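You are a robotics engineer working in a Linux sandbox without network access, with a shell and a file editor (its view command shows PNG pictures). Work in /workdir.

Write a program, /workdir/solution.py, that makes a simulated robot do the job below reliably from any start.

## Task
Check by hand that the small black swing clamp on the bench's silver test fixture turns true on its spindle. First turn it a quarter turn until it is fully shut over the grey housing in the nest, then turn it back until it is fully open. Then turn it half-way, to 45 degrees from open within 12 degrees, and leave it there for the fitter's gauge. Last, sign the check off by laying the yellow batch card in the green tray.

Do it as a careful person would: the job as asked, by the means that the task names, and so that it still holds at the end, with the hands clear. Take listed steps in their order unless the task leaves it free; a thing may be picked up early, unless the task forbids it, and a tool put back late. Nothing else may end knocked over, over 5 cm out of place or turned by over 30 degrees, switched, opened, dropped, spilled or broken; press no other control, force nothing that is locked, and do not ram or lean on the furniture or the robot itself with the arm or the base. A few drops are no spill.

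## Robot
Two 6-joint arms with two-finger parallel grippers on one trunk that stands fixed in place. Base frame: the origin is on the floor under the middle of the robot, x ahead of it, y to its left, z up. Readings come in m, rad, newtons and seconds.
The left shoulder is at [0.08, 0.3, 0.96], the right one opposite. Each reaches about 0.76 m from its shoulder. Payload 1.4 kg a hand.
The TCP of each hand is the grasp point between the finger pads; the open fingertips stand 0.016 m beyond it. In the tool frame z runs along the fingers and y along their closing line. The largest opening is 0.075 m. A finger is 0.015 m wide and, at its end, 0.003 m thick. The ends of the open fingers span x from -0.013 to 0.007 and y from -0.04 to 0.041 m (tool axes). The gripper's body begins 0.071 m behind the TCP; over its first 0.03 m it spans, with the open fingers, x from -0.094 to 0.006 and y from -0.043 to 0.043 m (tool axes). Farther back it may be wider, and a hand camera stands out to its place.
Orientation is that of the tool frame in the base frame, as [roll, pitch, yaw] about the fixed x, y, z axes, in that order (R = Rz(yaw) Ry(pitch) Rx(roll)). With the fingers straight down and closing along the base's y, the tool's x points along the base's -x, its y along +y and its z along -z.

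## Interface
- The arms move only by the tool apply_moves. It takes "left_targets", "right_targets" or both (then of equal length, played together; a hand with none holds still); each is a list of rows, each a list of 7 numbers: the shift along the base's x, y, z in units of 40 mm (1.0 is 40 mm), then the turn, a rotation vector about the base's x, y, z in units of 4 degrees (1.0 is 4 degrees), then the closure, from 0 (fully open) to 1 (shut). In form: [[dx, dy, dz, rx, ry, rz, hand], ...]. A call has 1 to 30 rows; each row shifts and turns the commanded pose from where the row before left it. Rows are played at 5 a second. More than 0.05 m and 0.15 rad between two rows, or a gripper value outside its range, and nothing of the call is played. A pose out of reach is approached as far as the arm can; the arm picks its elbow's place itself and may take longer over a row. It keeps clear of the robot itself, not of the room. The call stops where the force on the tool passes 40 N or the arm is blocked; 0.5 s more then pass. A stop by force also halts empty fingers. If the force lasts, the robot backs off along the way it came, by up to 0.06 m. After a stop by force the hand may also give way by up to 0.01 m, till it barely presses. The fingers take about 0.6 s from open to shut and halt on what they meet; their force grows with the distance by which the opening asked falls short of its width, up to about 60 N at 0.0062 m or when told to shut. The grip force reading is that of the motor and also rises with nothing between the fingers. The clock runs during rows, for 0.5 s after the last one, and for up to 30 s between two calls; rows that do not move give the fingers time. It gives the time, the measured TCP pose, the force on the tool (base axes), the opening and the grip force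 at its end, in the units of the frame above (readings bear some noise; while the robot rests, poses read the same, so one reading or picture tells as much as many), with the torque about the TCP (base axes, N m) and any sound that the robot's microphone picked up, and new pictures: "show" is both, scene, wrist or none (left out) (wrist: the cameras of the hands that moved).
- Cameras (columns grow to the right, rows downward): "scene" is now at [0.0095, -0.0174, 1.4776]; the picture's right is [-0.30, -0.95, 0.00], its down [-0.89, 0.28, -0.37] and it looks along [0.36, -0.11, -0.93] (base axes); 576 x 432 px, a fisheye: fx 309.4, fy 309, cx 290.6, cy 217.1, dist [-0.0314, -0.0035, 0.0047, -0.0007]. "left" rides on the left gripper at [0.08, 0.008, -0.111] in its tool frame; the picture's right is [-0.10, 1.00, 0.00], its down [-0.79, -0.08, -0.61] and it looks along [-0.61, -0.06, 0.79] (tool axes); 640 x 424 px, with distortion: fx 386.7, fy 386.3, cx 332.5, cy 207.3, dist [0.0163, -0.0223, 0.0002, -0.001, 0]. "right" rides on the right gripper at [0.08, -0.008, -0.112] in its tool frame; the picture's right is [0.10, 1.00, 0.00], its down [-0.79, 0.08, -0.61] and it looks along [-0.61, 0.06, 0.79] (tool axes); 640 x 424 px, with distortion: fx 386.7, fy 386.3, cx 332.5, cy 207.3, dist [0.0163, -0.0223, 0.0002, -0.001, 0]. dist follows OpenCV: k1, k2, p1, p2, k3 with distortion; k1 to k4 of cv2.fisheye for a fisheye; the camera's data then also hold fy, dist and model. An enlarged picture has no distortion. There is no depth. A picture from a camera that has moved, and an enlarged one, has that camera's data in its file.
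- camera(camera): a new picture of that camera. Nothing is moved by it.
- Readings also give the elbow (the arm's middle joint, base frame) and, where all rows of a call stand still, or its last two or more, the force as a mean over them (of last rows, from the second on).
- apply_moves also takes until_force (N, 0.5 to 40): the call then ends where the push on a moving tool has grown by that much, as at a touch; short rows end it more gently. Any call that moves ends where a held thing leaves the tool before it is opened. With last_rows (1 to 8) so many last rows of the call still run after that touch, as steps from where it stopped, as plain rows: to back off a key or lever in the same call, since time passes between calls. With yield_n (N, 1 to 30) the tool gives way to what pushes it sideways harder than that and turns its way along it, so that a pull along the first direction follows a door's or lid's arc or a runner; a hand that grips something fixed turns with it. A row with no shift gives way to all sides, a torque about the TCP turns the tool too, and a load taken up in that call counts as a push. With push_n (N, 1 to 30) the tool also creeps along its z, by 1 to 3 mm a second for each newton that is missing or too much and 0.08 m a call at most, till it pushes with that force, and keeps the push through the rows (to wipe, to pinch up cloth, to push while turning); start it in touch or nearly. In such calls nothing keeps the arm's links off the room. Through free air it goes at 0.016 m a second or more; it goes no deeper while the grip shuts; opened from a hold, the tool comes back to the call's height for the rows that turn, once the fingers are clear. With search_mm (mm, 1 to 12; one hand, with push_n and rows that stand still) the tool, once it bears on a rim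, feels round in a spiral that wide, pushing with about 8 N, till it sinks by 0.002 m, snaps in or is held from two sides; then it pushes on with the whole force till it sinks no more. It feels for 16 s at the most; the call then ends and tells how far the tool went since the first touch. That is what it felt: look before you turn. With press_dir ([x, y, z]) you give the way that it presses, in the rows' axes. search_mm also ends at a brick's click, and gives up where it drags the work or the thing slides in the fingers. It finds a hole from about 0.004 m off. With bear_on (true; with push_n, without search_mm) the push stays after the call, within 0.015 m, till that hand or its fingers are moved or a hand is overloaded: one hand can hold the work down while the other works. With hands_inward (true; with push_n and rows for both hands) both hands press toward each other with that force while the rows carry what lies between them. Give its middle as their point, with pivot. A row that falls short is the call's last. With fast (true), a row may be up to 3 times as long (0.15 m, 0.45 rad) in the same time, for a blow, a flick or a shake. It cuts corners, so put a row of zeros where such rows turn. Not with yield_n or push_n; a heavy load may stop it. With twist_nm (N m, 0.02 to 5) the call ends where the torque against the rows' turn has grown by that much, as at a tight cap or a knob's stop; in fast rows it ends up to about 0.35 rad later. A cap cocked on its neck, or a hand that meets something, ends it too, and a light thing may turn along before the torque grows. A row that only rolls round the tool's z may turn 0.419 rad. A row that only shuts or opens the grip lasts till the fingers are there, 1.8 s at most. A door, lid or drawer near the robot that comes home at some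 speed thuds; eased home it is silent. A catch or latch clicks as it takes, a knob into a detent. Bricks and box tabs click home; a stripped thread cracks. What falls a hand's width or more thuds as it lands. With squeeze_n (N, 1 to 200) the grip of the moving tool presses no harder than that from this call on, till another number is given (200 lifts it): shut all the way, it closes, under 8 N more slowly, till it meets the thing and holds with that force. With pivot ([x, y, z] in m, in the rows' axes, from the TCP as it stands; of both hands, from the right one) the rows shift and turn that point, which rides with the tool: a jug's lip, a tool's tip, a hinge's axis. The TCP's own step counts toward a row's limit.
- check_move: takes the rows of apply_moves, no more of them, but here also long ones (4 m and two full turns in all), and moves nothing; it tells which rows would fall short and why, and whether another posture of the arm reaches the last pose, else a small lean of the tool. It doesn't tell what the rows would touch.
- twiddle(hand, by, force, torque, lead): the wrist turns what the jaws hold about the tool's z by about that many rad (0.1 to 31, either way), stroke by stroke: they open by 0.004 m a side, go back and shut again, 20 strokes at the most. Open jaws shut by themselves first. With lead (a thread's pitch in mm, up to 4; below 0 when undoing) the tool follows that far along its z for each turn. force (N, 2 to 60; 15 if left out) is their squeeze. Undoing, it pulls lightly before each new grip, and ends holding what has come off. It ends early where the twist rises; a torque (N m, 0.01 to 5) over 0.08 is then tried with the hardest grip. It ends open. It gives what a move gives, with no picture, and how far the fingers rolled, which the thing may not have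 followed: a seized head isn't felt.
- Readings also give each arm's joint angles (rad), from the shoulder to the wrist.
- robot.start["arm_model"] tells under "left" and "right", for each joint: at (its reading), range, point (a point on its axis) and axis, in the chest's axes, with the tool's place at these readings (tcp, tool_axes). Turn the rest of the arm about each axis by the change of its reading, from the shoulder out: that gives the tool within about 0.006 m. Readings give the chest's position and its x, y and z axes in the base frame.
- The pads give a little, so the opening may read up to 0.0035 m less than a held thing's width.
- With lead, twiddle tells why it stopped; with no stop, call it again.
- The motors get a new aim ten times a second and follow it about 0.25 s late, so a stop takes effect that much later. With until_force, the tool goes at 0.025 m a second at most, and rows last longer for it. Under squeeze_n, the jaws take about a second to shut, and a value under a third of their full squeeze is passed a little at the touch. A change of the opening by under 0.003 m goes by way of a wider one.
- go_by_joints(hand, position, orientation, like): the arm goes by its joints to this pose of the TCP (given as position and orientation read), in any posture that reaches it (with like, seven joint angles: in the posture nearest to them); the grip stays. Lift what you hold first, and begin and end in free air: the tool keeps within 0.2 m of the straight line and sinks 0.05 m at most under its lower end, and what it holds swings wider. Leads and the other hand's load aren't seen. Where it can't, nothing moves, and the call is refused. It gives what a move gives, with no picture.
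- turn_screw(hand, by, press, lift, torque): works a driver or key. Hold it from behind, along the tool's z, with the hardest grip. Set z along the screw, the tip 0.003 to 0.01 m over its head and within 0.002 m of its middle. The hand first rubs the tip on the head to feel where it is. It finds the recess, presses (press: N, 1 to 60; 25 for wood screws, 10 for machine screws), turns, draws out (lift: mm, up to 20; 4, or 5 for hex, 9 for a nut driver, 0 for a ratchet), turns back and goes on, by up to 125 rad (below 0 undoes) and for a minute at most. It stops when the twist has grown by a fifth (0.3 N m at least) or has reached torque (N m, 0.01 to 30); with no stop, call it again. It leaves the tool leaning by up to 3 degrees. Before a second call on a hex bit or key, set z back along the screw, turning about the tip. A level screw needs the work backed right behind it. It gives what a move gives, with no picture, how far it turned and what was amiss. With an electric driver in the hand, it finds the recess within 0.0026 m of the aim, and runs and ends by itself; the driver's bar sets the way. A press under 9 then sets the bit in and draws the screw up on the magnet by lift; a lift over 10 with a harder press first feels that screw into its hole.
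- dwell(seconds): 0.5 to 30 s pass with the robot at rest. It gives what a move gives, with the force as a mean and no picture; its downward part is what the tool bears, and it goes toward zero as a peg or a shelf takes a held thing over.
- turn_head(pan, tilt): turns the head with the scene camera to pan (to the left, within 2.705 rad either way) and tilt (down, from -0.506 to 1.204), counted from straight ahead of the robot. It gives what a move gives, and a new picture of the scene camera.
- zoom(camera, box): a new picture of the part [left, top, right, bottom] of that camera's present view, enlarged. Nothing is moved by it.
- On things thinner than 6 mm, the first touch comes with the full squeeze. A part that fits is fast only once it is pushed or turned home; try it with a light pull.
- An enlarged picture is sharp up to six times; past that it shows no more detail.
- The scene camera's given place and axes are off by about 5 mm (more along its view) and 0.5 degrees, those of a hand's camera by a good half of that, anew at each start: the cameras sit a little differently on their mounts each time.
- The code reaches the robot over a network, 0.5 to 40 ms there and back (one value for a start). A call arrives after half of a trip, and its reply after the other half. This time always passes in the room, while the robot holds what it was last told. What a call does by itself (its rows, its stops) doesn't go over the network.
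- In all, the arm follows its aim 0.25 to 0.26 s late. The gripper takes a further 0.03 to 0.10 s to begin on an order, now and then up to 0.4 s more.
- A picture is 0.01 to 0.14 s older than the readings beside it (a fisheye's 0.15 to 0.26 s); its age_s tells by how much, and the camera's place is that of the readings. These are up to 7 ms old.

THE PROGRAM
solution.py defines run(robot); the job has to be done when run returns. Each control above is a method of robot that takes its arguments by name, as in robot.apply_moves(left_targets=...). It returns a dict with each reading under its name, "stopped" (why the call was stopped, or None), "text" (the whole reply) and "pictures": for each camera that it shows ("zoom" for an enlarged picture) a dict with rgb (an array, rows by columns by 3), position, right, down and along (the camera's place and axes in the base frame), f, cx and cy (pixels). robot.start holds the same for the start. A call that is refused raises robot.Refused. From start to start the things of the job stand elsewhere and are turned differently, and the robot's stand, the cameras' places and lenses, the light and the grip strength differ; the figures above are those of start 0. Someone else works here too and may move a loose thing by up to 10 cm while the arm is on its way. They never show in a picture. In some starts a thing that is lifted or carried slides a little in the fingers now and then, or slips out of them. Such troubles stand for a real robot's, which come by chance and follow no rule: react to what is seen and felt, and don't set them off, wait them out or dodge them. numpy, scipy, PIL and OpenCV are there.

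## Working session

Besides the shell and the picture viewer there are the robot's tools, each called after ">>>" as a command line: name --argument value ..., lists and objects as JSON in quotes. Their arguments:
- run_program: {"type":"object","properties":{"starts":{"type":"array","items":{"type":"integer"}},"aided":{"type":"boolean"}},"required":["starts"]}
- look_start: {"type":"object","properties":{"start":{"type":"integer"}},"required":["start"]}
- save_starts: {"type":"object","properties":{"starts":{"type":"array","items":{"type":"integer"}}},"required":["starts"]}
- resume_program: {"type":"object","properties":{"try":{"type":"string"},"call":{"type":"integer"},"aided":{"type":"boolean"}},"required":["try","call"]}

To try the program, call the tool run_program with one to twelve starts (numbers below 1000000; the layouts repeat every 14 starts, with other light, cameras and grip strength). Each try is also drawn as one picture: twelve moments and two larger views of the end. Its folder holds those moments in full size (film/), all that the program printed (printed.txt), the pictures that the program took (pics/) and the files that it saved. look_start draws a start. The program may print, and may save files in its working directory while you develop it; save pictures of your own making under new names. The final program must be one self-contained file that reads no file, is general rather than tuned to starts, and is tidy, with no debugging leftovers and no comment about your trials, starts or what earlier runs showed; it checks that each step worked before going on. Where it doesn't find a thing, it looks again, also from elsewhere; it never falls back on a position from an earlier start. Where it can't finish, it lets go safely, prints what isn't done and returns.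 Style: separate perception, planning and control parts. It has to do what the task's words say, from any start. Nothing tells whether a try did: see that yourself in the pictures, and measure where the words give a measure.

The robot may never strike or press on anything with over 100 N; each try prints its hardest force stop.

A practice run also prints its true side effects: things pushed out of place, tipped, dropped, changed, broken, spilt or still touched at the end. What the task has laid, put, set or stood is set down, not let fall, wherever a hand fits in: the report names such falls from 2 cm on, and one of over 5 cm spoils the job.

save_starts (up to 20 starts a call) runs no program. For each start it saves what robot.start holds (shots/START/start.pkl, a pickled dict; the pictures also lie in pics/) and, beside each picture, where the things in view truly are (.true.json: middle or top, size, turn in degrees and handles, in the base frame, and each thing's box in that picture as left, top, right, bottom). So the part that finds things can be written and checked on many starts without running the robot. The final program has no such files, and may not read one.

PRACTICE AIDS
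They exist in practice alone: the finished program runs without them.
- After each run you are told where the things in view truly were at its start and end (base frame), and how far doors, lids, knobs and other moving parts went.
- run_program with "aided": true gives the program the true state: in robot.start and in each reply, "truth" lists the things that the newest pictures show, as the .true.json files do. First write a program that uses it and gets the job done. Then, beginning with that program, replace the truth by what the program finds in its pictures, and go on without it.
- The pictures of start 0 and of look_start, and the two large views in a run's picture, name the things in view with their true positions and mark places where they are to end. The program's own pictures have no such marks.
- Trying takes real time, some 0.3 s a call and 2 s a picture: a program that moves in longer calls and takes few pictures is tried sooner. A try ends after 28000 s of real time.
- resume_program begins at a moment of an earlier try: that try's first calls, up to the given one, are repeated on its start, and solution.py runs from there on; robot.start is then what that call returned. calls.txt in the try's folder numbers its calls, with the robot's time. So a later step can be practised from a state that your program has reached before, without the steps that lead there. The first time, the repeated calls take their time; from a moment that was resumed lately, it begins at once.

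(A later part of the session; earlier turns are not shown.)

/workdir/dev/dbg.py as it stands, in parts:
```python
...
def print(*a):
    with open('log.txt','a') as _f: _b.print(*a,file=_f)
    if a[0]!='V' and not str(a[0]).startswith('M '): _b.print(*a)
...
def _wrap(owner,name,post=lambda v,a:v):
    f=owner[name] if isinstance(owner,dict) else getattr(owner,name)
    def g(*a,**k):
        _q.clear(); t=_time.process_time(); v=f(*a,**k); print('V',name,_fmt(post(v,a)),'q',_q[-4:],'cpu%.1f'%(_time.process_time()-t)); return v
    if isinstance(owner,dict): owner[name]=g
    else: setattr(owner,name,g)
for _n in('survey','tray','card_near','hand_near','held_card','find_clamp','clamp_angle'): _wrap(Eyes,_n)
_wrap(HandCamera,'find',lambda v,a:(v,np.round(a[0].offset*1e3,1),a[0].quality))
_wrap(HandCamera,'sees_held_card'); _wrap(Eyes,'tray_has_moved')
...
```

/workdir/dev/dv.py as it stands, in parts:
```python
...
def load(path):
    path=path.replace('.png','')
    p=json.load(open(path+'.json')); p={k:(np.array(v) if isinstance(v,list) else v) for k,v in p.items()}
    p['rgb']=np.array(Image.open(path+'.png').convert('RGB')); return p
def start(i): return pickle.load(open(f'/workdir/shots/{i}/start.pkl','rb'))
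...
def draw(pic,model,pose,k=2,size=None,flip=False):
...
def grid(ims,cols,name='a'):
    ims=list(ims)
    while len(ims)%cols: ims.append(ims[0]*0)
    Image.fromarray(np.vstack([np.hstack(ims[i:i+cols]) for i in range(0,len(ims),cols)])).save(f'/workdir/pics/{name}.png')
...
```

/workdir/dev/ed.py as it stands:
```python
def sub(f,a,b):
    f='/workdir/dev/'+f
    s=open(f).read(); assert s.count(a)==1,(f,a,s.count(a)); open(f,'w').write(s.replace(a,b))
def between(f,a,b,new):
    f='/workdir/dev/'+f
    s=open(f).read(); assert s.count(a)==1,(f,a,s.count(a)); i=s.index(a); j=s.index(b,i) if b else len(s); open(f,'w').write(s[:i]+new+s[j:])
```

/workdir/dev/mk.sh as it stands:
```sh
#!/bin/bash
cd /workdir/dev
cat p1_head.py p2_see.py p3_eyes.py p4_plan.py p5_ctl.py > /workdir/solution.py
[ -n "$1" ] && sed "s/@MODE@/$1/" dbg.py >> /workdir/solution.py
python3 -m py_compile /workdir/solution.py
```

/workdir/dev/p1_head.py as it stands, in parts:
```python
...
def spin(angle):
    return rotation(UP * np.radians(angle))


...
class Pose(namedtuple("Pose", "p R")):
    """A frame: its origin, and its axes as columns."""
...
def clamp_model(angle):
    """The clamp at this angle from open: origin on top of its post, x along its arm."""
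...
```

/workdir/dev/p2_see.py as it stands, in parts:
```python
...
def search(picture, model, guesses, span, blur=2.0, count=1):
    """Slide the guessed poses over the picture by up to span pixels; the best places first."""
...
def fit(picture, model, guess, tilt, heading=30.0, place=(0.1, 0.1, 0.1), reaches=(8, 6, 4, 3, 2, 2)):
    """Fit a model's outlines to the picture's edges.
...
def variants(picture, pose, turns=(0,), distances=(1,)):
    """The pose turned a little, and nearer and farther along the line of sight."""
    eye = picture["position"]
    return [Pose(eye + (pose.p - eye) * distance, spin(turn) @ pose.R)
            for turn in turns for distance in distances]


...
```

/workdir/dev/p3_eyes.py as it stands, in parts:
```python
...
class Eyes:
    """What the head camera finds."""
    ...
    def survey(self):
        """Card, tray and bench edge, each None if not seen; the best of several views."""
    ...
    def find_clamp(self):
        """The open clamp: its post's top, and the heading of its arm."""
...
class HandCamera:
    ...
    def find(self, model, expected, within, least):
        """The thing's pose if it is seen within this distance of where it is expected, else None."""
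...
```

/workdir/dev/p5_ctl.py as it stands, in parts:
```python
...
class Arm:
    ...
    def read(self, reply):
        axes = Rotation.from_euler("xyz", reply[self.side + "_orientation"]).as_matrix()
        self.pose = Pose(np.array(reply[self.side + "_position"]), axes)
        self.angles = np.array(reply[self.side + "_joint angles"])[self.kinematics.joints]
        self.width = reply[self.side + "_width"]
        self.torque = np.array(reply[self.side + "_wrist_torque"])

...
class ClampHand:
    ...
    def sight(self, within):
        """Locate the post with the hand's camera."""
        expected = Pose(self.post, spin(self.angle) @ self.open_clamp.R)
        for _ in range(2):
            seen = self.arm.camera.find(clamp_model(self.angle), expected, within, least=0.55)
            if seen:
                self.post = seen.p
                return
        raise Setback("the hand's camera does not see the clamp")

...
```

>>> run_program --starts '[136,137,138,139,140,141,142,143,144,149,152,156]'

```text
start 136: the program ran to its end; ended at 44 s after 23 calls; force stops 0; side effects: none; picture: runs/038_start136/film.png
truly, at the start (base frame, m): test fixture clamp middle [0.738, 0.237, 1.064], turned to 0.0 degrees (shut 90.0, open 0.0); batch card middle [0.478, 0.003, 0.88], turned -6.0 degrees; green pass tray middle [0.436, -0.34, 0.902], turned 58.0 degrees; terminal block middle [0.65, 0.303, 0.893], turned -87.0 degrees; terminal block middle [0.645, 0.213, 0.893], turned -114.0 degrees; switch housing middle [0.648, 0.55, 0.892], turned -87.0 degrees
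truly, at the end (base frame, m): test fixture clamp middle [0.738, 0.237, 1.064], turned to 0.0 degrees (shut 90.0, open 0.0); batch card middle [0.478, 0.003, 0.88], turned -6.0 degrees; green pass tray middle [0.436, -0.34, 0.902], turned 58.0 degrees; switch housing middle [0.648, 0.55, 0.892], turned -87.0 degrees
truly, parts that move: test fixture clamp turns from 90 (shut) to 0 (open) degrees: 0 at the start, 0 to 0 on the way, 0 at the end; test fixture clamp spindle slides from 0 (shut) to 8 (open) mm: 0 at the start, 0 to 0 on the way, 0 at the end; press ram slides from -1 (shut) to 52 (open) mm: -0 at the start, -0 to -0 on the way, -0 at the end; test fixture tilting table turns from 0 (shut) to 65 (open) degrees: 0 at the start, 0 to 0 on the way, 0 at the end; test fixture clamp pad slides from 0 (shut) to 3 (open) mm: -0 at the start, -0 to -0 on the way, -0 at the end; press lever turns from 0 (shut) to 70 (open) degrees: -0 at the start, -0 to -0 on the way, -0 at the end; air valve turns from 0 (shut) to 90 (open) degrees: 90 at the start, 90 to 90 on the way, 90 at the end; station button slides from 0 (shut) to 4 (open) mm: -0 at the start, -0 to -0 on the way, -0 at the end
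Trying again: the hand's camera does not see the clamp
Trying again: the hand's camera does not see the clamp
Trying again: the hand's camera does not see the clamp
Stopped, as the hand does not find its way to the clamp. Not done: shut the clamp, open the clamp, set the clamp half-way, lay the card in the tray.

start 137: the program ran to its end; ended at 335 s after 179 calls; force stops 0; side effects: none; picture: runs/038_start137/film.png
truly, at the start (base frame, m): test fixture clamp middle [0.738, 0.187, 1.064], turned to 0.0 degrees (shut 90.0, open 0.0); batch card middle [0.479, 0.008, 0.88], turned 134.0 degrees; green pass tray middle [0.451, -0.319, 0.902], turned 110.0 degrees; terminal block middle [0.65, 0.308, 0.893], turned -87.0 degrees; terminal block middle [0.645, 0.218, 0.893], turned -114.0 degrees; switch housing middle [0.648, 0.5, 0.892], turned -87.0 degrees
truly, at the end (base frame, m): test fixture clamp middle [0.748, 0.191, 1.06], turned to 43.3 degrees (shut 90.0, open 0.0); batch card middle [0.489, -0.347, 0.884], turned 105.0 degrees; green pass tray middle [0.451, -0.319, 0.902], turned 109.0 degrees; switch housing middle [0.648, 0.5, 0.892], turned -87.0 degrees
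truly, parts that move: test fixture clamp turns from 90 (shut) to 0 (open) degrees: 0 at the start, 0 to 90 on the way, 43.3 at the end; press ram slides from -1 (shut) to 52 (open) mm: -0 at the start, -0 to -0 on the way, -0 at the end; test fixture clamp spindle slides from 0 (shut) to 8 (open) mm: 0 at the start, 0 to 8 on the way, 3.8 at the end; press lever turns from 0 (shut) to 70 (open) degrees: -0 at the start, -0 to -0 on the way, -0 at the end; test fixture tilting table turns from 0 (shut) to 65 (open) degrees: 0 at the start, 0 to 0 on the way, 0 at the end; test fixture clamp pad slides from 0 (shut) to 3 (open) mm: -0 at the start, -0 to 1.2 on the way, -0 at the end; air valve turns from 0 (shut) to 90 (open) degrees: 90 at the start, 90 to 90 on the way, 90 at the end; main switch turns from 0 (shut) to 90 (open) degrees: 90 at the start, 90 to 90 on the way, 90 at the end
The clamp stands at 90 degrees from open.
The clamp stands at 0 degrees from open.
The clamp stands at 43 degrees from open.
Trying again: the card is not where it was
The card lies in the tray.
Done.

start 138: the program ran to its end; ended at 334 s after 180 calls; force stops 0; side effects: none; picture: runs/038_start138/film.png
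truly, at the start (base frame, m): test fixture clamp middle [0.738, 0.137, 1.064], turned to 0.0 degrees (shut 90.0, open 0.0); batch card middle [0.4, 0.052, 0.88], turned 59.0 degrees; green pass tray middle [0.394, -0.25, 0.902], turned -89.0 degrees; terminal block middle [0.583, 0.3, 0.893], turned -87.0 degrees; terminal block middle [0.578, 0.21, 0.893], turned -114.0 degrees; switch housing middle [0.648, 0.45, 0.892], turned -87.0 degrees
truly, at the end (base frame, m): test fixture clamp middle [0.749, 0.141, 1.06], turned to 44.2 degrees (shut 90.0, open 0.0); batch card middle [0.403, -0.277, 0.884], turned 86.0 degrees; green pass tray middle [0.394, -0.25, 0.902], turned -89.0 degrees; terminal block middle [0.583, 0.3, 0.893], turned -87.0 degrees
truly, parts that move: test fixture clamp turns from 90 (shut) to 0 (open) degrees: 0 at the start, 0 to 90 on the way, 44.2 at the end; press ram slides from -1 (shut) to 52 (open) mm: -0 at the start, -0 to -0 on the way, -0 at the end; press lever turns from 0 (shut) to 70 (open) degrees: -0 at the start, -0 to -0 on the way, -0 at the end; test fixture clamp spindle slides from 0 (shut) to 8 (open) mm: 0 at the start, 0 to 8 on the way, 3.9 at the end; test fixture tilting table turns from 0 (shut) to 65 (open) degrees: 0 at the start, 0 to 0 on the way, 0 at the end; test fixture clamp pad slides from 0 (shut) to 3 (open) mm: -0 at the start, -0 to 1.2 on the way, -0 at the end; air valve turns from 0 (shut) to 90 (open) degrees: 90 at the start, 90 to 90 on the way, 90 at the end; main switch turns from 0 (shut) to 90 (open) degrees: 90 at the start, 90 to 90 on the way, 90 at the end
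The clamp stands at 90 degrees from open.
The clamp stands at 0 degrees from open.
The clamp stands at 44 degrees from open.
The card lies in the tray.
Done.

start 139: the program ran to its end; ended at 326 s after 179 calls; force stops 0; side effects: none; picture: runs/038_start139/film.png
truly, at the start (base frame, m): test fixture clamp middle [0.738, 0.287, 1.064], turned to 0.0 degrees (shut 90.0, open 0.0); batch card middle [0.444, 0.173, 0.88], turned 128.0 degrees; green pass tray middle [0.402, -0.09, 0.902], turned -90.0 degrees; terminal block middle [0.592, 0.084, 0.905], turned -90.0 degrees; top drawer middle [0.552, -0.405, 0.676], slid to 0.0 (shut 0.0, open 0.42); switch housing middle [0.604, 0.062, 0.896], turned -90.0 degrees; terminal block middle [0.591, -0.061, 0.905], turned -87.0 degrees; switch housing middle [0.604, -0.082, 0.896], turned -87.0 degrees; black parts tray middle [0.657, -0.01, 0.891], turned -90.0 degrees
truly, at the end (base frame, m): test fixture clamp middle [0.749, 0.291, 1.06], turned to 45.5 degrees (shut 90.0, open 0.0); batch card middle [0.41, -0.086, 0.884], turned 74.0 degrees; green pass tray middle [0.402, -0.09, 0.902], turned -90.0 degrees; terminal block middle [0.572, 0.45, 0.893], turned -87.0 degrees; terminal block middle [0.567, 0.36, 0.893], turned -114.0 degrees
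truly, parts that move: test fixture clamp turns from 90 (shut) to 0 (open) degrees: 0 at the start, 0 to 90 on the way, 45.5 at the end; top drawer slides from 0 (shut) to 420 (open) mm: 0 at the start, 0 to 0 on the way, 0 at the end; test fixture clamp spindle slides from 0 (shut) to 8 (open) mm: 0 at the start, 0 to 8 on the way, 4 at the end; test fixture clamp pad slides from 0 (shut) to 3 (open) mm: -0 at the start, -0 to 1.2 on the way, -0 at the end; test fixture tilting table turns from 0 (shut) to 65 (open) degrees: 0 at the start, 0 to 0 on the way, 0 at the end; press ram slides from -1 (shut) to 52 (open) mm: -0 at the start, -0 to -0 on the way, -0 at the end; press lever turns from 0 (shut) to 70 (open) degrees: -0 at the start, -0 to -0 on the way, -0 at the end; air valve turns from 0 (shut) to 90 (open) degrees: 90 at the start, 90 to 90 on the way, 90 at the end
The clamp stands at 90 degrees from open.
The clamp stands at 0 degrees from open.
The clamp stands at 45 degrees from open.
Trying again: the card is not where it was
The card lies in the tray.
Done.

start 140: the program ran to its end; ended at 309 s after 164 calls; force stops 0; side effects: none; picture: runs/038_start140/film.png
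truly, at the start (base frame, m): test fixture clamp middle [0.738, 0.187, 1.064], turned to 0.0 degrees (shut 90.0, open 0.0); batch card middle [0.443, -0.013, 0.88], turned 118.0 degrees; green pass tray middle [0.458, -0.253, 0.902], turned -100.0 degrees; terminal block middle [0.645, 0.29, 0.893], turned -114.0 degrees; terminal block middle [0.65, 0.38, 0.893], turned -87.0 degrees; switch housing middle [0.648, 0.5, 0.892], turned -87.0 degrees
truly, at the end (base frame, m): test fixture clamp middle [0.748, 0.191, 1.06], turned to 42.0 degrees (shut 90.0, open 0.0); batch card middle [0.476, -0.268, 0.884], turned 63.0 degrees; green pass tray middle [0.457, -0.251, 0.902], turned -100.0 degrees; switch housing middle [0.648, 0.5, 0.892], turned -87.0 degrees
truly, parts that move: test fixture clamp turns from 90 (shut) to 0 (open) degrees: 0 at the start, 0 to 90 on the way, 42 at the end; press ram slides from -1 (shut) to 52 (open) mm: -0 at the start, -0 to -0 on the way, -0 at the end; test fixture clamp spindle slides from 0 (shut) to 8 (open) mm: 0 at the start, 0 to 8 on the way, 3.7 at the end; test fixture tilting table turns from 0 (shut) to 65 (open) degrees: 0 at the start, 0 to 0 on the way, 0 at the end; test fixture clamp pad slides from 0 (shut) to 3 (open) mm: -0 at the start, -0 to 1.2 on the way, -0 at the end; press lever turns from 0 (shut) to 70 (open) degrees: -0 at the start, -0 to -0 on the way, -0 at the end; air valve turns from 0 (shut) to 90 (open) degrees: 90 at the start, 90 to 90 on the way, 90 at the end; test button slides from 0 (shut) to 4 (open) mm: -0 at the start, -0 to -0 on the way, -0 at the end
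The clamp stands at 90 degrees from open.
The clamp stands at 0 degrees from open.
The clamp stands at 42 degrees from open.
The card lies in the tray.
Done.

start 141: the program ran to its end; ended at 315 s after 167 calls; force stops 0; side effects: none; picture: runs/038_start141/film.png
truly, at the start (base frame, m): test fixture clamp middle [0.738, 0.237, 1.064], turned to 0.0 degrees (shut 90.0, open 0.0); batch card middle [0.435, 0.176, 0.88], turned -143.0 degrees; green pass tray middle [0.407, -0.141, 0.902], turned 93.0 degrees; terminal block middle [0.57, 0.4, 0.893], turned -87.0 degrees; top drawer middle [0.552, -0.455, 0.676], slid to 0.0 (shut 0.0, open 0.42); terminal block middle [0.59, 0.034, 0.905], turned -90.0 degrees; switch housing middle [0.602, 0.012, 0.896], turned -90.0 degrees; switch housing middle [0.602, -0.132, 0.896], turned -87.0 degrees; terminal block middle [0.589, -0.111, 0.905], turned -87.0 degrees
truly, at the end (base frame, m): test fixture clamp middle [0.748, 0.241, 1.06], turned to 43.2 degrees (shut 90.0, open 0.0); batch card middle [0.418, -0.18, 0.884], turned 141.0 degrees; green pass tray middle [0.407, -0.141, 0.902], turned 93.0 degrees; terminal block middle [0.57, 0.4, 0.893], turned -87.0 degrees; terminal block middle [0.565, 0.31, 0.893], turned -114.0 degrees
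truly, parts that move: test fixture clamp turns from 90 (shut) to 0 (open) degrees: 0 at the start, 0 to 90 on the way, 43.2 at the end; top drawer slides from 0 (shut) to 420 (open) mm: 0 at the start, 0 to 0 on the way, 0 at the end; test fixture clamp spindle slides from 0 (shut) to 8 (open) mm: 0 at the start, 0 to 8 on the way, 3.8 at the end; press ram slides from -1 (shut) to 52 (open) mm: -0 at the start, -0 to -0 on the way, -0 at the end; test fixture tilting table turns from 0 (shut) to 65 (open) degrees: 0 at the start, 0 to 0 on the way, 0 at the end; test fixture clamp pad slides from 0 (shut) to 3 (open) mm: -0 at the start, -0 to 1.2 on the way, -0 at the end; press lever turns from 0 (shut) to 70 (open) degrees: -0 at the start, -0 to -0 on the way, -0 at the end; air valve turns from 0 (shut) to 90 (open) degrees: 90 at the start, 90 to 90 on the way, 90 at the end
The clamp stands at 90 degrees from open.
The clamp stands at 0 degrees from open.
The clamp stands at 43 degrees from open.
The card lies in the tray.
Done.

start 142: the program ran to its end; ended at 375 s after 210 calls; force stops 0; side effects: none; picture: runs/038_start142/film.png
truly, at the start (base frame, m): test fixture clamp middle [0.738, 0.187, 1.064], turned to 0.0 degrees (shut 90.0, open 0.0); batch card middle [0.534, -0.011, 0.88], turned -122.0 degrees; green pass tray middle [0.447, -0.331, 0.902], turned -22.0 degrees; terminal block middle [0.65, 0.276, 0.893], turned -87.0 degrees; terminal block middle [0.645, 0.186, 0.893], turned -114.0 degrees; switch housing middle [0.648, 0.5, 0.892], turned -87.0 degrees
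truly, at the end (base frame, m): test fixture clamp middle [0.749, 0.191, 1.06], turned to 44.3 degrees (shut 90.0, open 0.0); batch card middle [0.453, -0.339, 0.884], turned -162.0 degrees; green pass tray middle [0.447, -0.33, 0.902], turned -22.0 degrees; switch housing middle [0.648, 0.5, 0.892], turned -87.0 degrees
truly, parts that move: test fixture clamp turns from 90 (shut) to 0 (open) degrees: 0 at the start, 0 to 90 on the way, 44.3 at the end; press ram slides from -1 (shut) to 52 (open) mm: -0 at the start, -0 to -0 on the way, -0 at the end; test fixture clamp spindle slides from 0 (shut) to 8 (open) mm: 0 at the start, 0 to 8 on the way, 3.9 at the end; test fixture tilting table turns from 0 (shut) to 65 (open) degrees: 0 at the start, 0 to 0 on the way, 0 at the end; press lever turns from 0 (shut) to 70 (open) degrees: -0 at the start, -0 to -0 on the way, -0 at the end; test fixture clamp pad slides from 0 (shut) to 3 (open) mm: -0 at the start, -0 to 1.2 on the way, -0 at the end; air valve turns from 0 (shut) to 90 (open) degrees: 90 at the start, 90 to 90 on the way, 90 at the end; main switch turns from 0 (shut) to 90 (open) degrees: 90 at the start, 90 to 90 on the way, 90 at the end
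The clamp stands at 91 degrees from open.
The clamp stands at 0 degrees from open.
The clamp stands at 45 degrees from open.
Trying again: the card has been moved
The card lies in the tray.
Done.

start 143: the program ran to its end; ended at 336 s after 182 calls; force stops 0; side effects: none; picture: runs/038_start143/film.png
truly, at the start (base frame, m): test fixture clamp middle [0.738, 0.137, 1.064], turned to 0.0 degrees (shut 90.0, open 0.0); batch card middle [0.418, -0.078, 0.88], turned -68.0 degrees; green pass tray middle [0.478, -0.313, 0.902], turned 100.0 degrees; terminal block middle [0.65, 0.201, 0.893], turned -87.0 degrees; terminal block middle [0.645, 0.111, 0.893], turned -114.0 degrees; top drawer middle [0.552, -0.555, 0.676], slid to 0.0 (shut 0.0, open 0.42); terminal block middle [0.669, -0.31, 0.905], turned -87.0 degrees; switch housing middle [0.682, -0.331, 0.896], turned -87.0 degrees; switch housing middle [0.648, 0.45, 0.892], turned -87.0 degrees; switch housing middle [0.682, -0.187, 0.896], turned -90.0 degrees; terminal block middle [0.67, -0.165, 0.905], turned -90.0 degrees
truly, at the end (base frame, m): test fixture clamp middle [0.748, 0.141, 1.06], turned to 41.6 degrees (shut 90.0, open 0.0); batch card middle [0.494, -0.314, 0.884], turned -91.0 degrees; green pass tray middle [0.478, -0.313, 0.902], turned 100.0 degrees; switch housing middle [0.648, 0.45, 0.892], turned -87.0 degrees
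truly, parts that move: test fixture clamp turns from 90 (shut) to 0 (open) degrees: 0 at the start, 0 to 90 on the way, 41.6 at the end; top drawer slides from 0 (shut) to 420 (open) mm: 0 at the start, 0 to 0 on the way, 0 at the end; press ram slides from -1 (shut) to 52 (open) mm: -0 at the start, -0 to -0 on the way, -0 at the end; press lever turns from 0 (shut) to 70 (open) degrees: -0 at the start, -0 to -0 on the way, -0 at the end; test fixture clamp spindle slides from 0 (shut) to 8 (open) mm: 0 at the start, 0 to 8 on the way, 3.7 at the end; test fixture tilting table turns from 0 (shut) to 65 (open) degrees: 0 at the start, 0 to 0 on the way, 0 at the end; test fixture clamp pad slides from 0 (shut) to 3 (open) mm: -0 at the start, -0 to 1.2 on the way, -0 at the end; air valve turns from 0 (shut) to 90 (open) degrees: 90 at the start, 90 to 90 on the way, 90 at the end
The clamp stands at 90 degrees from open.
The clamp stands at 0 degrees from open.
The clamp stands at 42 degrees from open.
The card lies in the tray.
Done.

start 144: the program ran to its end; ended at 327 s after 176 calls; force stops 0; side effects: none; picture: runs/038_start144/film.png
truly, at the start (base frame, m): test fixture clamp middle [0.738, 0.287, 1.064], turned to 0.0 degrees (shut 90.0, open 0.0); batch card middle [0.533, 0.107, 0.88], turned -44.0 degrees; green pass tray middle [0.461, -0.198, 0.902], turned -179.0 degrees; top drawer middle [0.552, -0.405, 0.676], slid to 0.0 (shut 0.0, open 0.42); terminal block middle [0.645, 0.284, 0.893], turned -114.0 degrees; terminal block middle [0.65, 0.374, 0.893], turned -87.0 degrees; terminal block middle [0.67, 0.008, 0.905], turned -90.0 degrees; switch housing middle [0.682, -0.158, 0.896], turned -87.0 degrees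; terminal block middle [0.669, -0.137, 0.905], turned -87.0 degrees
truly, at the end (base frame, m): test fixture clamp middle [0.749, 0.291, 1.06], turned to 44.4 degrees (shut 90.0, open 0.0); batch card middle [0.479, -0.209, 0.884], turned -90.0 degrees; green pass tray middle [0.461, -0.197, 0.902], turned -179.0 degrees
truly, parts that move: test fixture clamp turns from 90 (shut) to 0 (open) degrees: 0 at the start, 0 to 90 on the way, 44.4 at the end; top drawer slides from 0 (shut) to 420 (open) mm: 0 at the start, 0 to 0 on the way, 0 at the end; test fixture clamp spindle slides from 0 (shut) to 8 (open) mm: 0 at the start, 0 to 8 on the way, 3.9 at the end; test fixture clamp pad slides from 0 (shut) to 3 (open) mm: -0 at the start, -0 to 1.2 on the way, -0 at the end; test fixture tilting table turns from 0 (shut) to 65 (open) degrees: 0 at the start, 0 to 0 on the way, 0 at the end; press ram slides from -1 (shut) to 52 (open) mm: -0 at the start, -0 to -0 on the way, -0 at the end; press lever turns from 0 (shut) to 70 (open) degrees: -0 at the start, -0 to -0 on the way, -0 at the end; air valve turns from 0 (shut) to 90 (open) degrees: 90 at the start, 90 to 90 on the way, 90 at the end
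The clamp stands at 90 degrees from open.
The clamp stands at 0 degrees from open.
The clamp stands at 45 degrees from open.
The card lies in the tray.
Done.

start 149: the program ran to its end; ended at 308 s after 166 calls; force stops 0; side effects: none; picture: runs/038_start149/film.png
truly, at the start (base frame, m): test fixture clamp middle [0.738, 0.187, 1.064], turned to 0.0 degrees (shut 90.0, open 0.0); batch card middle [0.52, 0.125, 0.88], turned 152.0 degrees; green pass tray middle [0.418, -0.158, 0.902], turned 81.0 degrees; terminal block middle [0.589, 0.26, 0.893], turned -114.0 degrees; top drawer middle [0.552, -0.505, 0.676], slid to 0.0 (shut 0.0, open 0.42); switch housing middle [0.626, -0.182, 0.896], turned -87.0 degrees; terminal block middle [0.613, -0.161, 0.905], turned -87.0 degrees; terminal block middle [0.614, -0.016, 0.905], turned -90.0 degrees; switch housing middle [0.648, 0.5, 0.892], turned -87.0 degrees; switch housing middle [0.626, -0.038, 0.896], turned -90.0 degrees
truly, at the end (base frame, m): test fixture clamp middle [0.748, 0.19, 1.06], turned to 40.4 degrees (shut 90.0, open 0.0); batch card middle [0.434, -0.178, 0.884], turned 84.0 degrees; green pass tray middle [0.418, -0.158, 0.902], turned 81.0 degrees; terminal block middle [0.594, 0.35, 0.893], turned -87.0 degrees; switch housing middle [0.648, 0.5, 0.892], turned -87.0 degrees
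truly, parts that move: test fixture clamp turns from 90 (shut) to 0 (open) degrees: 0 at the start, 0 to 90 on the way, 40.4 at the end; top drawer slides from 0 (shut) to 420 (open) mm: 0 at the start, 0 to 0 on the way, 0 at the end; press ram slides from -1 (shut) to 52 (open) mm: -0 at the start, -0 to -0 on the way, -0 at the end; test fixture clamp spindle slides from 0 (shut) to 8 (open) mm: 0 at the start, 0 to 8 on the way, 3.6 at the end; test fixture tilting table turns from 0 (shut) to 65 (open) degrees: 0 at the start, 0 to 0 on the way, 0 at the end; test fixture clamp pad slides from 0 (shut) to 3 (open) mm: -0 at the start, -0 to 1.2 on the way, -0 at the end; press lever turns from 0 (shut) to 70 (open) degrees: -0 at the start, -0 to -0 on the way, -0 at the end; air valve turns from 0 (shut) to 90 (open) degrees: 90 at the start, 90 to 90 on the way, 90 at the end
The clamp stands at 90 degrees from open.
The clamp stands at 0 degrees from open.
The clamp stands at 40 degrees from open.
The card lies in the tray.
Done.

start 152: the program ran to its end; ended at 336 s after 180 calls; force stops 0; side effects: none; picture: runs/038_start152/film.png
truly, at the start (base frame, m): test fixture clamp middle [0.738, 0.137, 1.064], turned to 0.0 degrees (shut 90.0, open 0.0); batch card middle [0.4, 0.052, 0.88], turned 59.0 degrees; green pass tray middle [0.394, -0.25, 0.902], turned -89.0 degrees; terminal block middle [0.583, 0.3, 0.893], turned -87.0 degrees; terminal block middle [0.578, 0.21, 0.893], turned -114.0 degrees; switch housing middle [0.648, 0.45, 0.892], turned -87.0 degrees
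truly, at the end (base frame, m): test fixture clamp middle [0.749, 0.141, 1.06], turned to 44.8 degrees (shut 90.0, open 0.0); batch card middle [0.403, -0.248, 0.884], turned 93.0 degrees; green pass tray middle [0.394, -0.25, 0.902], turned -89.0 degrees; terminal block middle [0.583, 0.3, 0.893], turned -87.0 degrees
truly, parts that move: test fixture clamp turns from 90 (shut) to 0 (open) degrees: 0 at the start, 0 to 90 on the way, 44.8 at the end; press ram slides from -1 (shut) to 52 (open) mm: -0 at the start, -0 to -0 on the way, -0 at the end; press lever turns from 0 (shut) to 70 (open) degrees: -0 at the start, -0 to -0 on the way, -0 at the end; test fixture clamp spindle slides from 0 (shut) to 8 (open) mm: 0 at the start, 0 to 8 on the way, 4 at the end; test fixture tilting table turns from 0 (shut) to 65 (open) degrees: 0 at the start, 0 to 0 on the way, 0 at the end; test fixture clamp pad slides from 0 (shut) to 3 (open) mm: -0 at the start, -0 to 1.2 on the way, -0 at the end; air valve turns from 0 (shut) to 90 (open) degrees: 90 at the start, 90 to 90 on the way, 90 at the end; main switch turns from 0 (shut) to 90 (open) degrees: 90 at the start, 90 to 90 on the way, 90 at the end
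The clamp stands at 91 degrees from open.
The clamp stands at 0 degrees from open.
The clamp stands at 45 degrees from open.
The card lies in the tray.
Done.

start 156: the program ran to its end; ended at 321 s after 175 calls; force stops 0; side effects: none; picture: runs/038_start156/film.png
truly, at the start (base frame, m): test fixture clamp middle [0.738, 0.187, 1.064], turned to 0.0 degrees (shut 90.0, open 0.0); batch card middle [0.534, -0.011, 0.88], turned -122.0 degrees; green pass tray middle [0.447, -0.331, 0.902], turned -22.0 degrees; terminal block middle [0.65, 0.276, 0.893], turned -87.0 degrees; terminal block middle [0.645, 0.186, 0.893], turned -114.0 degrees; switch housing middle [0.648, 0.5, 0.892], turned -87.0 degrees
truly, at the end (base frame, m): test fixture clamp middle [0.748, 0.191, 1.06], turned to 43.2 degrees (shut 90.0, open 0.0); batch card middle [0.471, -0.338, 0.884], turned -162.0 degrees; green pass tray middle [0.447, -0.331, 0.902], turned -22.0 degrees; switch housing middle [0.648, 0.5, 0.892], turned -87.0 degrees
truly, parts that move: test fixture clamp turns from 90 (shut) to 0 (open) degrees: 0 at the start, 0 to 90 on the way, 43.2 at the end; press ram slides from -1 (shut) to 52 (open) mm: -0 at the start, -0 to -0 on the way, -0 at the end; test fixture clamp spindle slides from 0 (shut) to 8 (open) mm: 0 at the start, 0 to 8 on the way, 3.8 at the end; test fixture tilting table turns from 0 (shut) to 65 (open) degrees: 0 at the start, 0 to 0 on the way, 0 at the end; press lever turns from 0 (shut) to 70 (open) degrees: -0 at the start, -0 to -0 on the way, -0 at the end; test fixture clamp pad slides from 0 (shut) to 3 (open) mm: -0 at the start, -0 to 1.2 on the way, -0 at the end; air valve turns from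 0 (shut) to 90 (open) degrees: 90 at the start, 90 to 90 on the way, 90 at the end; main switch turns from 0 (shut) to 90 (open) degrees: 90 at the start, 90 to 90 on the way, 90 at the end
The clamp stands at 90 degrees from open.
The clamp stands at 0 degrees from open.
The clamp stands at 43 degrees from open.
The card lies in the tray.
Done.
```

```bash
cd /workdir/runs/038_start136; cat calls.txt | cut -c1-150; ls pics; cd /workdir/dev; cat > /tmp/m.py <<'E'
from dv import *
fs=sorted(glob.glob('/workdir/runs/038_start136/pics/*left.png'))
print(fs)
ims=[np.array(Image.open(f).convert('RGB')) for f in fs]
grid([ims[0],ims[1],ims[3],ims[5]] if len(ims)>5 else ims,2,'a')
E
PYTHONPATH=. python3 /tmp/m.py
```

```text
1 3.9 s apply_moves
2 6.9 s apply_moves
3 8.1 s turn_head
4 9.1 s dwell
5 9.1 s camera
6 9.2 s zoom
7 10.7 s turn_head
8 11.8 s dwell
9 11.8 s camera
10 11.8 s zoom
11 11.9 s zoom
12 16.6 s apply_moves
13 20.9 s apply_moves
14 20.9 s camera
15 22.2 s camera
16 26.0 s apply_moves
17 26.0 s camera
18 27.2 s camera
19 32.2 s apply_moves
20 32.2 s camera
21 34.5 s camera
22 40.1 s apply_moves
23 44.2 s apply_moves
000_left.json
000_left.png
000_right.json
000_right.png
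000_scene.json
000_scene.png
004_scene.json
004_scene.png
006_scene.json
006_scene.png
007_zoom.json
007_zoom.png
008_scene.json
008_scene.png
010_scene.json
010_scene.png
011_zoom.json
011_zoom.png
012_zoom.json
012_zoom.png
016_left.json
016_left.png
017_left.json
017_left.png
020_left.json
020_left.png
021_left.json
021_left.png
024_left.json
024_left.png
025_left.json
025_left.pngTraceback (most recent call last):
  File "/tmp/m.py", line 1, in <module>
    from dv import *
  File "/workdir/dev/dv.py", line 3, in <module>
    for f in ('p1_head','p2_see','p3_eyes','p4_plan','p5_ctl'): exec(open('/workdir/dev/'+f+'.py').read())
                                                                ~~~~^^^^^^^^^^^^^^^^^^^^^^^^^^^^^^^^^^^^^^
  File "<string>", line 14, in <module>
ModuleNotFoundError: No module named 'cv2'
```

View /workdir/pics/a.png

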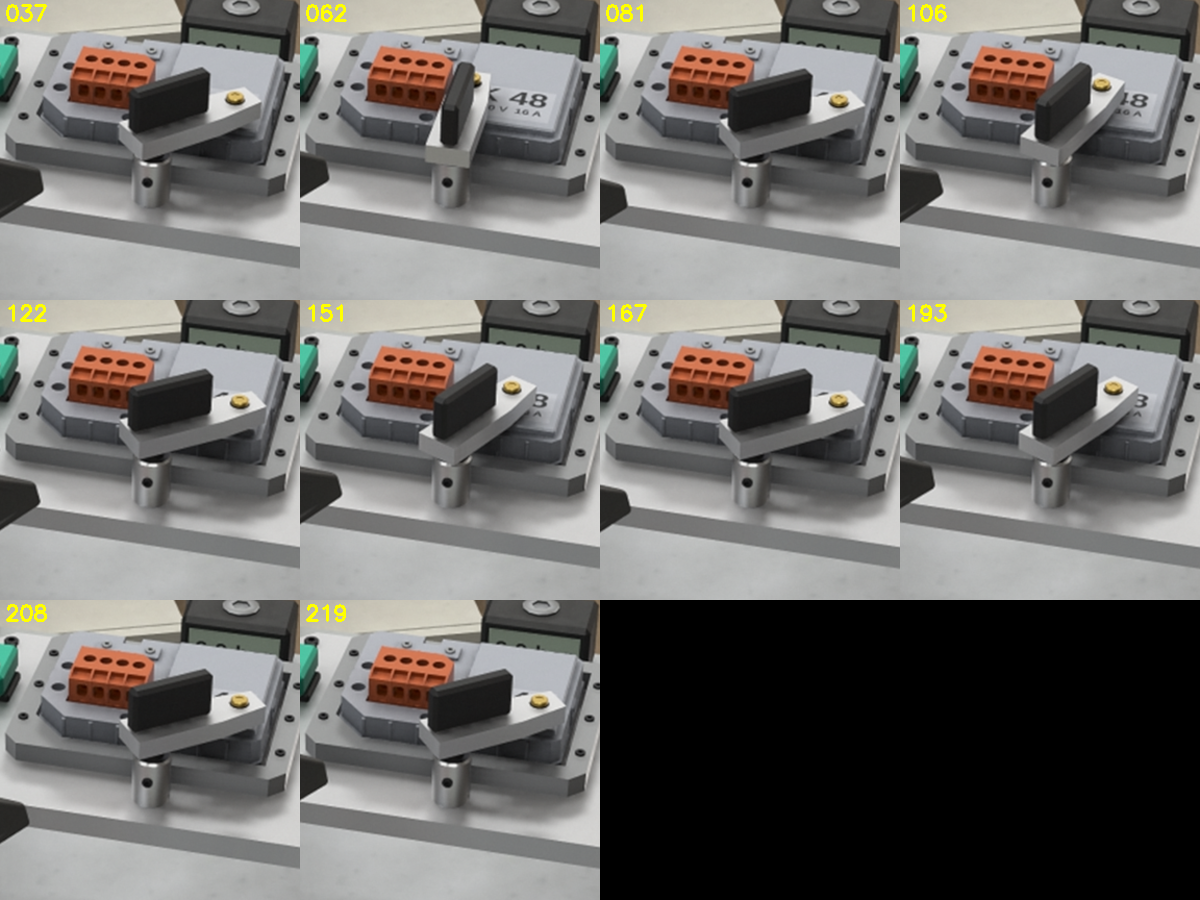

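```bash
cd /workdir/dev; cat > t29.py <<'E'
from dv import *
fs=sorted(glob.glob('/workdir/runs/038_start136/pics/*left.png'))
ims=[np.array(Image.open(f).convert('RGB')) for f in fs]
z=cv2.resize(np.array(Image.open('/workdir/runs/038_start136/pics/012_zoom.png').convert('RGB')),(424,424)); z=np.hstack([z,np.zeros((424,216,3),np.uint8)])
grid([z,ims[1],ims[3],ims[5]],2,'a')
E
python3 t29.py
```

```text
(no output)
```

View /workdir/pics/a.png

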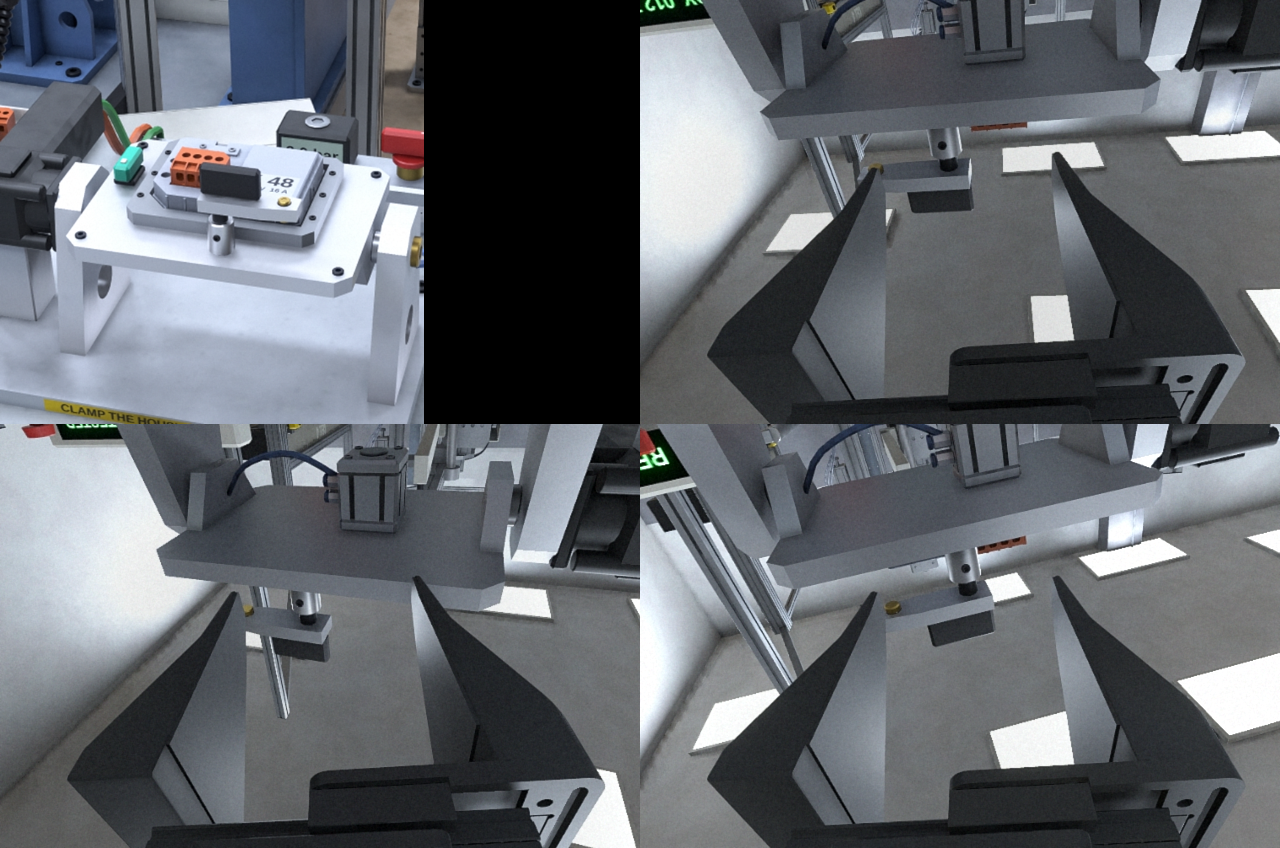

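```bash
cd /workdir/dev; cat > t30.py <<'E'
from dv import *
D='/workdir/runs/038_start136/pics/'
class R:
    def __init__(s):
        s.start=start(10); s.q=sorted(f for f in glob.glob(D+'*.png'))[3:]
    def nxt(s,kind):
        while kind not in s.q[0]: s.q.pop(0)
        return load(s.q.pop(0))
    def turn_head(s,**k): s.nxt('scene')
    def dwell(s,**k): pass
    def camera(s,camera): return {'pictures':{camera:s.nxt(camera)}}
    def zoom(s,**k): return {'pictures':{'zoom':s.nxt('zoom')}}
r=R(); e=Eyes(r); print(e.survey(), e.bench); oc=e.find_clamp(); print(oc.p,oc.heading)
ims=[]
for n in('016','020','024'):
    picture=load(D+n+'_left.png'); model=clamp_model(0); expected=oc; within=.06
    span = min(int(picture["f"] * within / np.linalg.norm(expected.p - picture["position"])), 140)
    guesses = []
    for distance in (0.9, 0.95, 1, 1.05, 1.1):
        turned = variants(picture, expected, (-8, 0, 8), (distance,))
        guesses += search(picture, model, turned, span, blur=2.5, count=2)
    ms = [fit(picture, model, guess, tilt=4, reaches=(10, 8, 6, 4, 3, 2, 2)) for guess in guesses]
    print(n,span)
    for m in ms: print('  ',round(m.quality,2),np.round(m.pose.p-expected.p,3),round(m.pose.heading-expected.heading),round(m.pose.tilt))
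    b=max(ms,key=lambda m:m.quality)
    ims+=[draw(picture,model,expected,1),draw(picture,model,b.pose,1)]
grid(ims,2,'a')
E
python3 t30.py
```

```text
Survey(card=Pose(p=array([0.47829271, 0.00745208, 0.87792098]), R=array([[-9.95777668e-01, -9.17974906e-02,  2.39785707e-04],
       [ 9.17976001e-02, -9.95777564e-01,  4.94549071e-04],
       [ 1.93374864e-04,  5.14472673e-04,  9.99999849e-01]])), tray=Pose(p=array([ 0.43887781, -0.33260607,  0.87792604]), R=array([[ 5.28046142e-01, -8.49215681e-01,  8.54942363e-06],
       [ 8.49215596e-01,  5.28046084e-01, -4.52264458e-04],
       [ 3.79555580e-04,  2.46076806e-04,  9.99999898e-01]])), edge=Pose(p=array([0.32167388, 0.00745208, 0.87792098]), R=array([[1., 0., 0.],
       [0., 1., 0.],
       [0., 0., 1.]]))) 0.8779209759182768
[0.75293766 0.26198881 1.03070727] -89.5693659231543
016 99
   0.31 [-0.074  0.039  0.011] 3 7
   0.28 [-0.017 -0.021 -0.031] 10 0
   0.33 [-0.074  0.039  0.011] 4 6
   0.46 [-0.021  0.019  0.018] 2 4
   0.31 [-0.057  0.042  0.023] 5 6
   0.45 [-0.023  0.017  0.016] 6 6
   0.22 [-0.03   0.049  0.04 ] -13 3
   0.46 [-0.021  0.019  0.018] 2 4
   0.21 [-0.028  0.05   0.041] -14 2
   0.41 [0.021 0.014 0.043] 0 5
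020 94
   0.92 [-0.039 -0.012  0.047] 0 4
   0.47 [ 0.034  0.012 -0.032] -3 4
   0.93 [-0.039 -0.012  0.047] 0 4
   0.46 [ 0.034  0.012 -0.032] -4 4
   0.93 [-0.039 -0.012  0.047] 0 4
   0.46 [ 0.034  0.012 -0.032] -3 4
   0.93 [-0.039 -0.012  0.047] 0 4
   0.47 [ 0.034  0.012 -0.032] -3 4
   0.93 [-0.039 -0.012  0.047] 0 4
   0.44 [ 0.034  0.012 -0.032] -3 4
024 99
   0.4 [-0.045  0.003  0.002] 4 6
   0.3 [-0.025  0.023  0.013] -6 9
   0.3 [-0.025  0.023  0.013] -6 10
   0.4 [-0.045  0.003  0.002] 4 6
   0.43 [-0.036 -0.034  0.021] 2 4
   0.3 [-0.025  0.023  0.013] -5 9
   0.44 [-0.036 -0.035  0.021] 2 4
   0.27 [-0.039 -0.046  0.02 ] 3 2
   0.43 [-0.035 -0.034  0.022] 2 4
   0.4 [-0.01  -0.016  0.042] 10 10
```

View /workdir/pics/a.png

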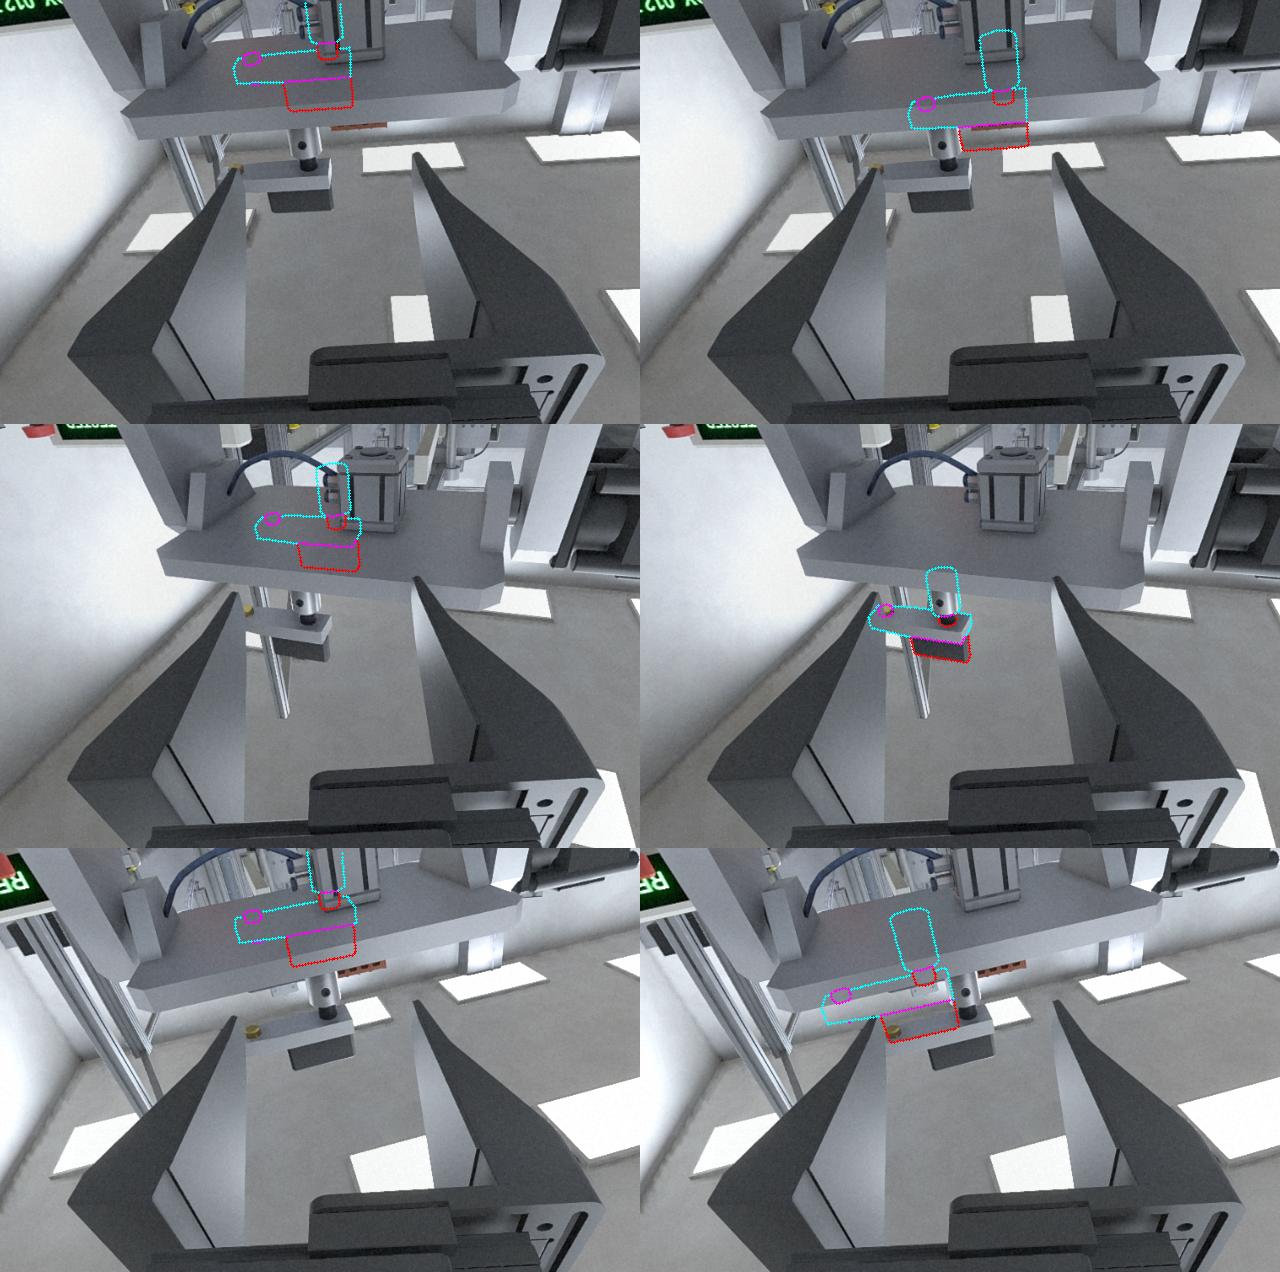

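```bash
cat > /tmp/e.py <<'E'
from ed import *
sub('p5_ctl.py','''        """Locate the post with the hand's camera."""
        expected = Pose(self.post, spin(self.angle) @ self.open_clamp.R)
        for _ in range(2):
            seen = self.arm.camera.find(clamp_model(self.angle), expected, within, least=0.55)
''','''        """Locate the post with the hand's camera; a wider search must give a clearer match."""
        expected = Pose(self.post, spin(self.angle) @ self.open_clamp.R)
        for radius, least in ((within, 0.55), (2 * within, 0.65)):
            seen = self.arm.camera.find(clamp_model(self.angle), expected, radius, least)
''')
sub('p3_eyes.py','''picture["position"])), 140)''','''picture["position"])), 200)''')
sub('dbg.py','''_wrap(HandCamera,'find',lambda v,a:(v,''','''_wrap(HandCamera,'find',lambda v,a:(v,'lim',a[3],'off',v and round(1e3*np.linalg.norm(v.p-a[2].p)),'best',max(_q),''')
E
cd /workdir/dev; PYTHONPATH=. python3 /tmp/e.py; ./mk.sh clamp
cat > t31.py <<'E'
import glob,re,numpy as np
out=[];out2=[]
for f in sorted(glob.glob('/workdir/runs/0[1-3]*/log.txt')):
    L=open(f).read().splitlines()
    i=[k for k,l in enumerate(L) if l.startswith('V find_clamp (')]
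    if not i: continue
    P=lambda l:np.array(list(map(float,re.search(r'\(([-\d.]+) ([-\d.]+) ([-\d.]+) ',l).groups())))
    fs=[l for l in L[i[0]:] if l.startswith('V find [')][:2]
    if len(fs)==2 and all(l.startswith('V find [(') for l in fs):
        out.append(round(1e3*np.linalg.norm(P(fs[0])-P(L[i[0]])))); out2.append(round(1e3*np.linalg.norm(P(fs[1])-P(fs[0]))))
print(sorted(out)); print(sorted(out2))
# card: first hand sighting against the survey
out=[]
for f in sorted(glob.glob('/workdir/runs/0[2-3]*/log.txt')):
    card=None
    for l in open(f):
        if l.startswith('V survey [('): card=P(l)
        elif l.startswith('V find [(') and card is not None:
            if P(l)[2]<.95: out.append(round(1e3*np.linalg.norm(P(l)-card)))
            card=None
print(sorted(out))
E
python3 t31.py
```

```text
[4, 10, 12, 12, 14, 15, 15, 15, 19, 21, 22, 24, 25, 25, 25, 26, 26, 27, 34, 35, 35, 36, 44, 46, 47, 48, 57]
[1, 1, 1, 2, 2, 2, 2, 2, 2, 2, 2, 2, 3, 3, 3, 4, 4, 4, 4, 4, 4, 4, 4, 5, 5, 6, 6]
[5, 7, 7, 7, 8, 8, 8, 8, 8, 8, 8, 8, 8, 9, 9, 9, 9, 9, 9, 10, 10, 10, 10, 10, 10, 10, 10, 10, 11, 11, 11, 11, 11, 11, 11, 11, 11, 11, 11, 11, 11, 11, 11, 12, 12, 12, 12, 12, 12, 12, 12, 12, 12, 12, 12, 12, 12, 13, 13, 13, 13, 13, 13, 13, 13, 13, 13, 13, 13, 13, 13, 13, 13, 14, 14, 14, 14, 14, 14, 15, 15, 15, 15, 15, 15, 15, 15, 15, 15, 15, 16, 16, 16, 16, 16, 16, 16, 16, 16, 17, 17, 17, 17, 17, 17, 18, 18, 18, 18, 18, 18, 18, 18, 18, 19, 19, 19, 20, 20, 20, 20, 20, 20, 20, 20, 21, 21, 21, 22, 23, 23, 23, 23, 24, 24, 24, 25, 25, 25, 27, 27, 28, 29, 29, 29, 30, 30, 31, 31, 31, 31, 31, 32, 44, 46]
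```

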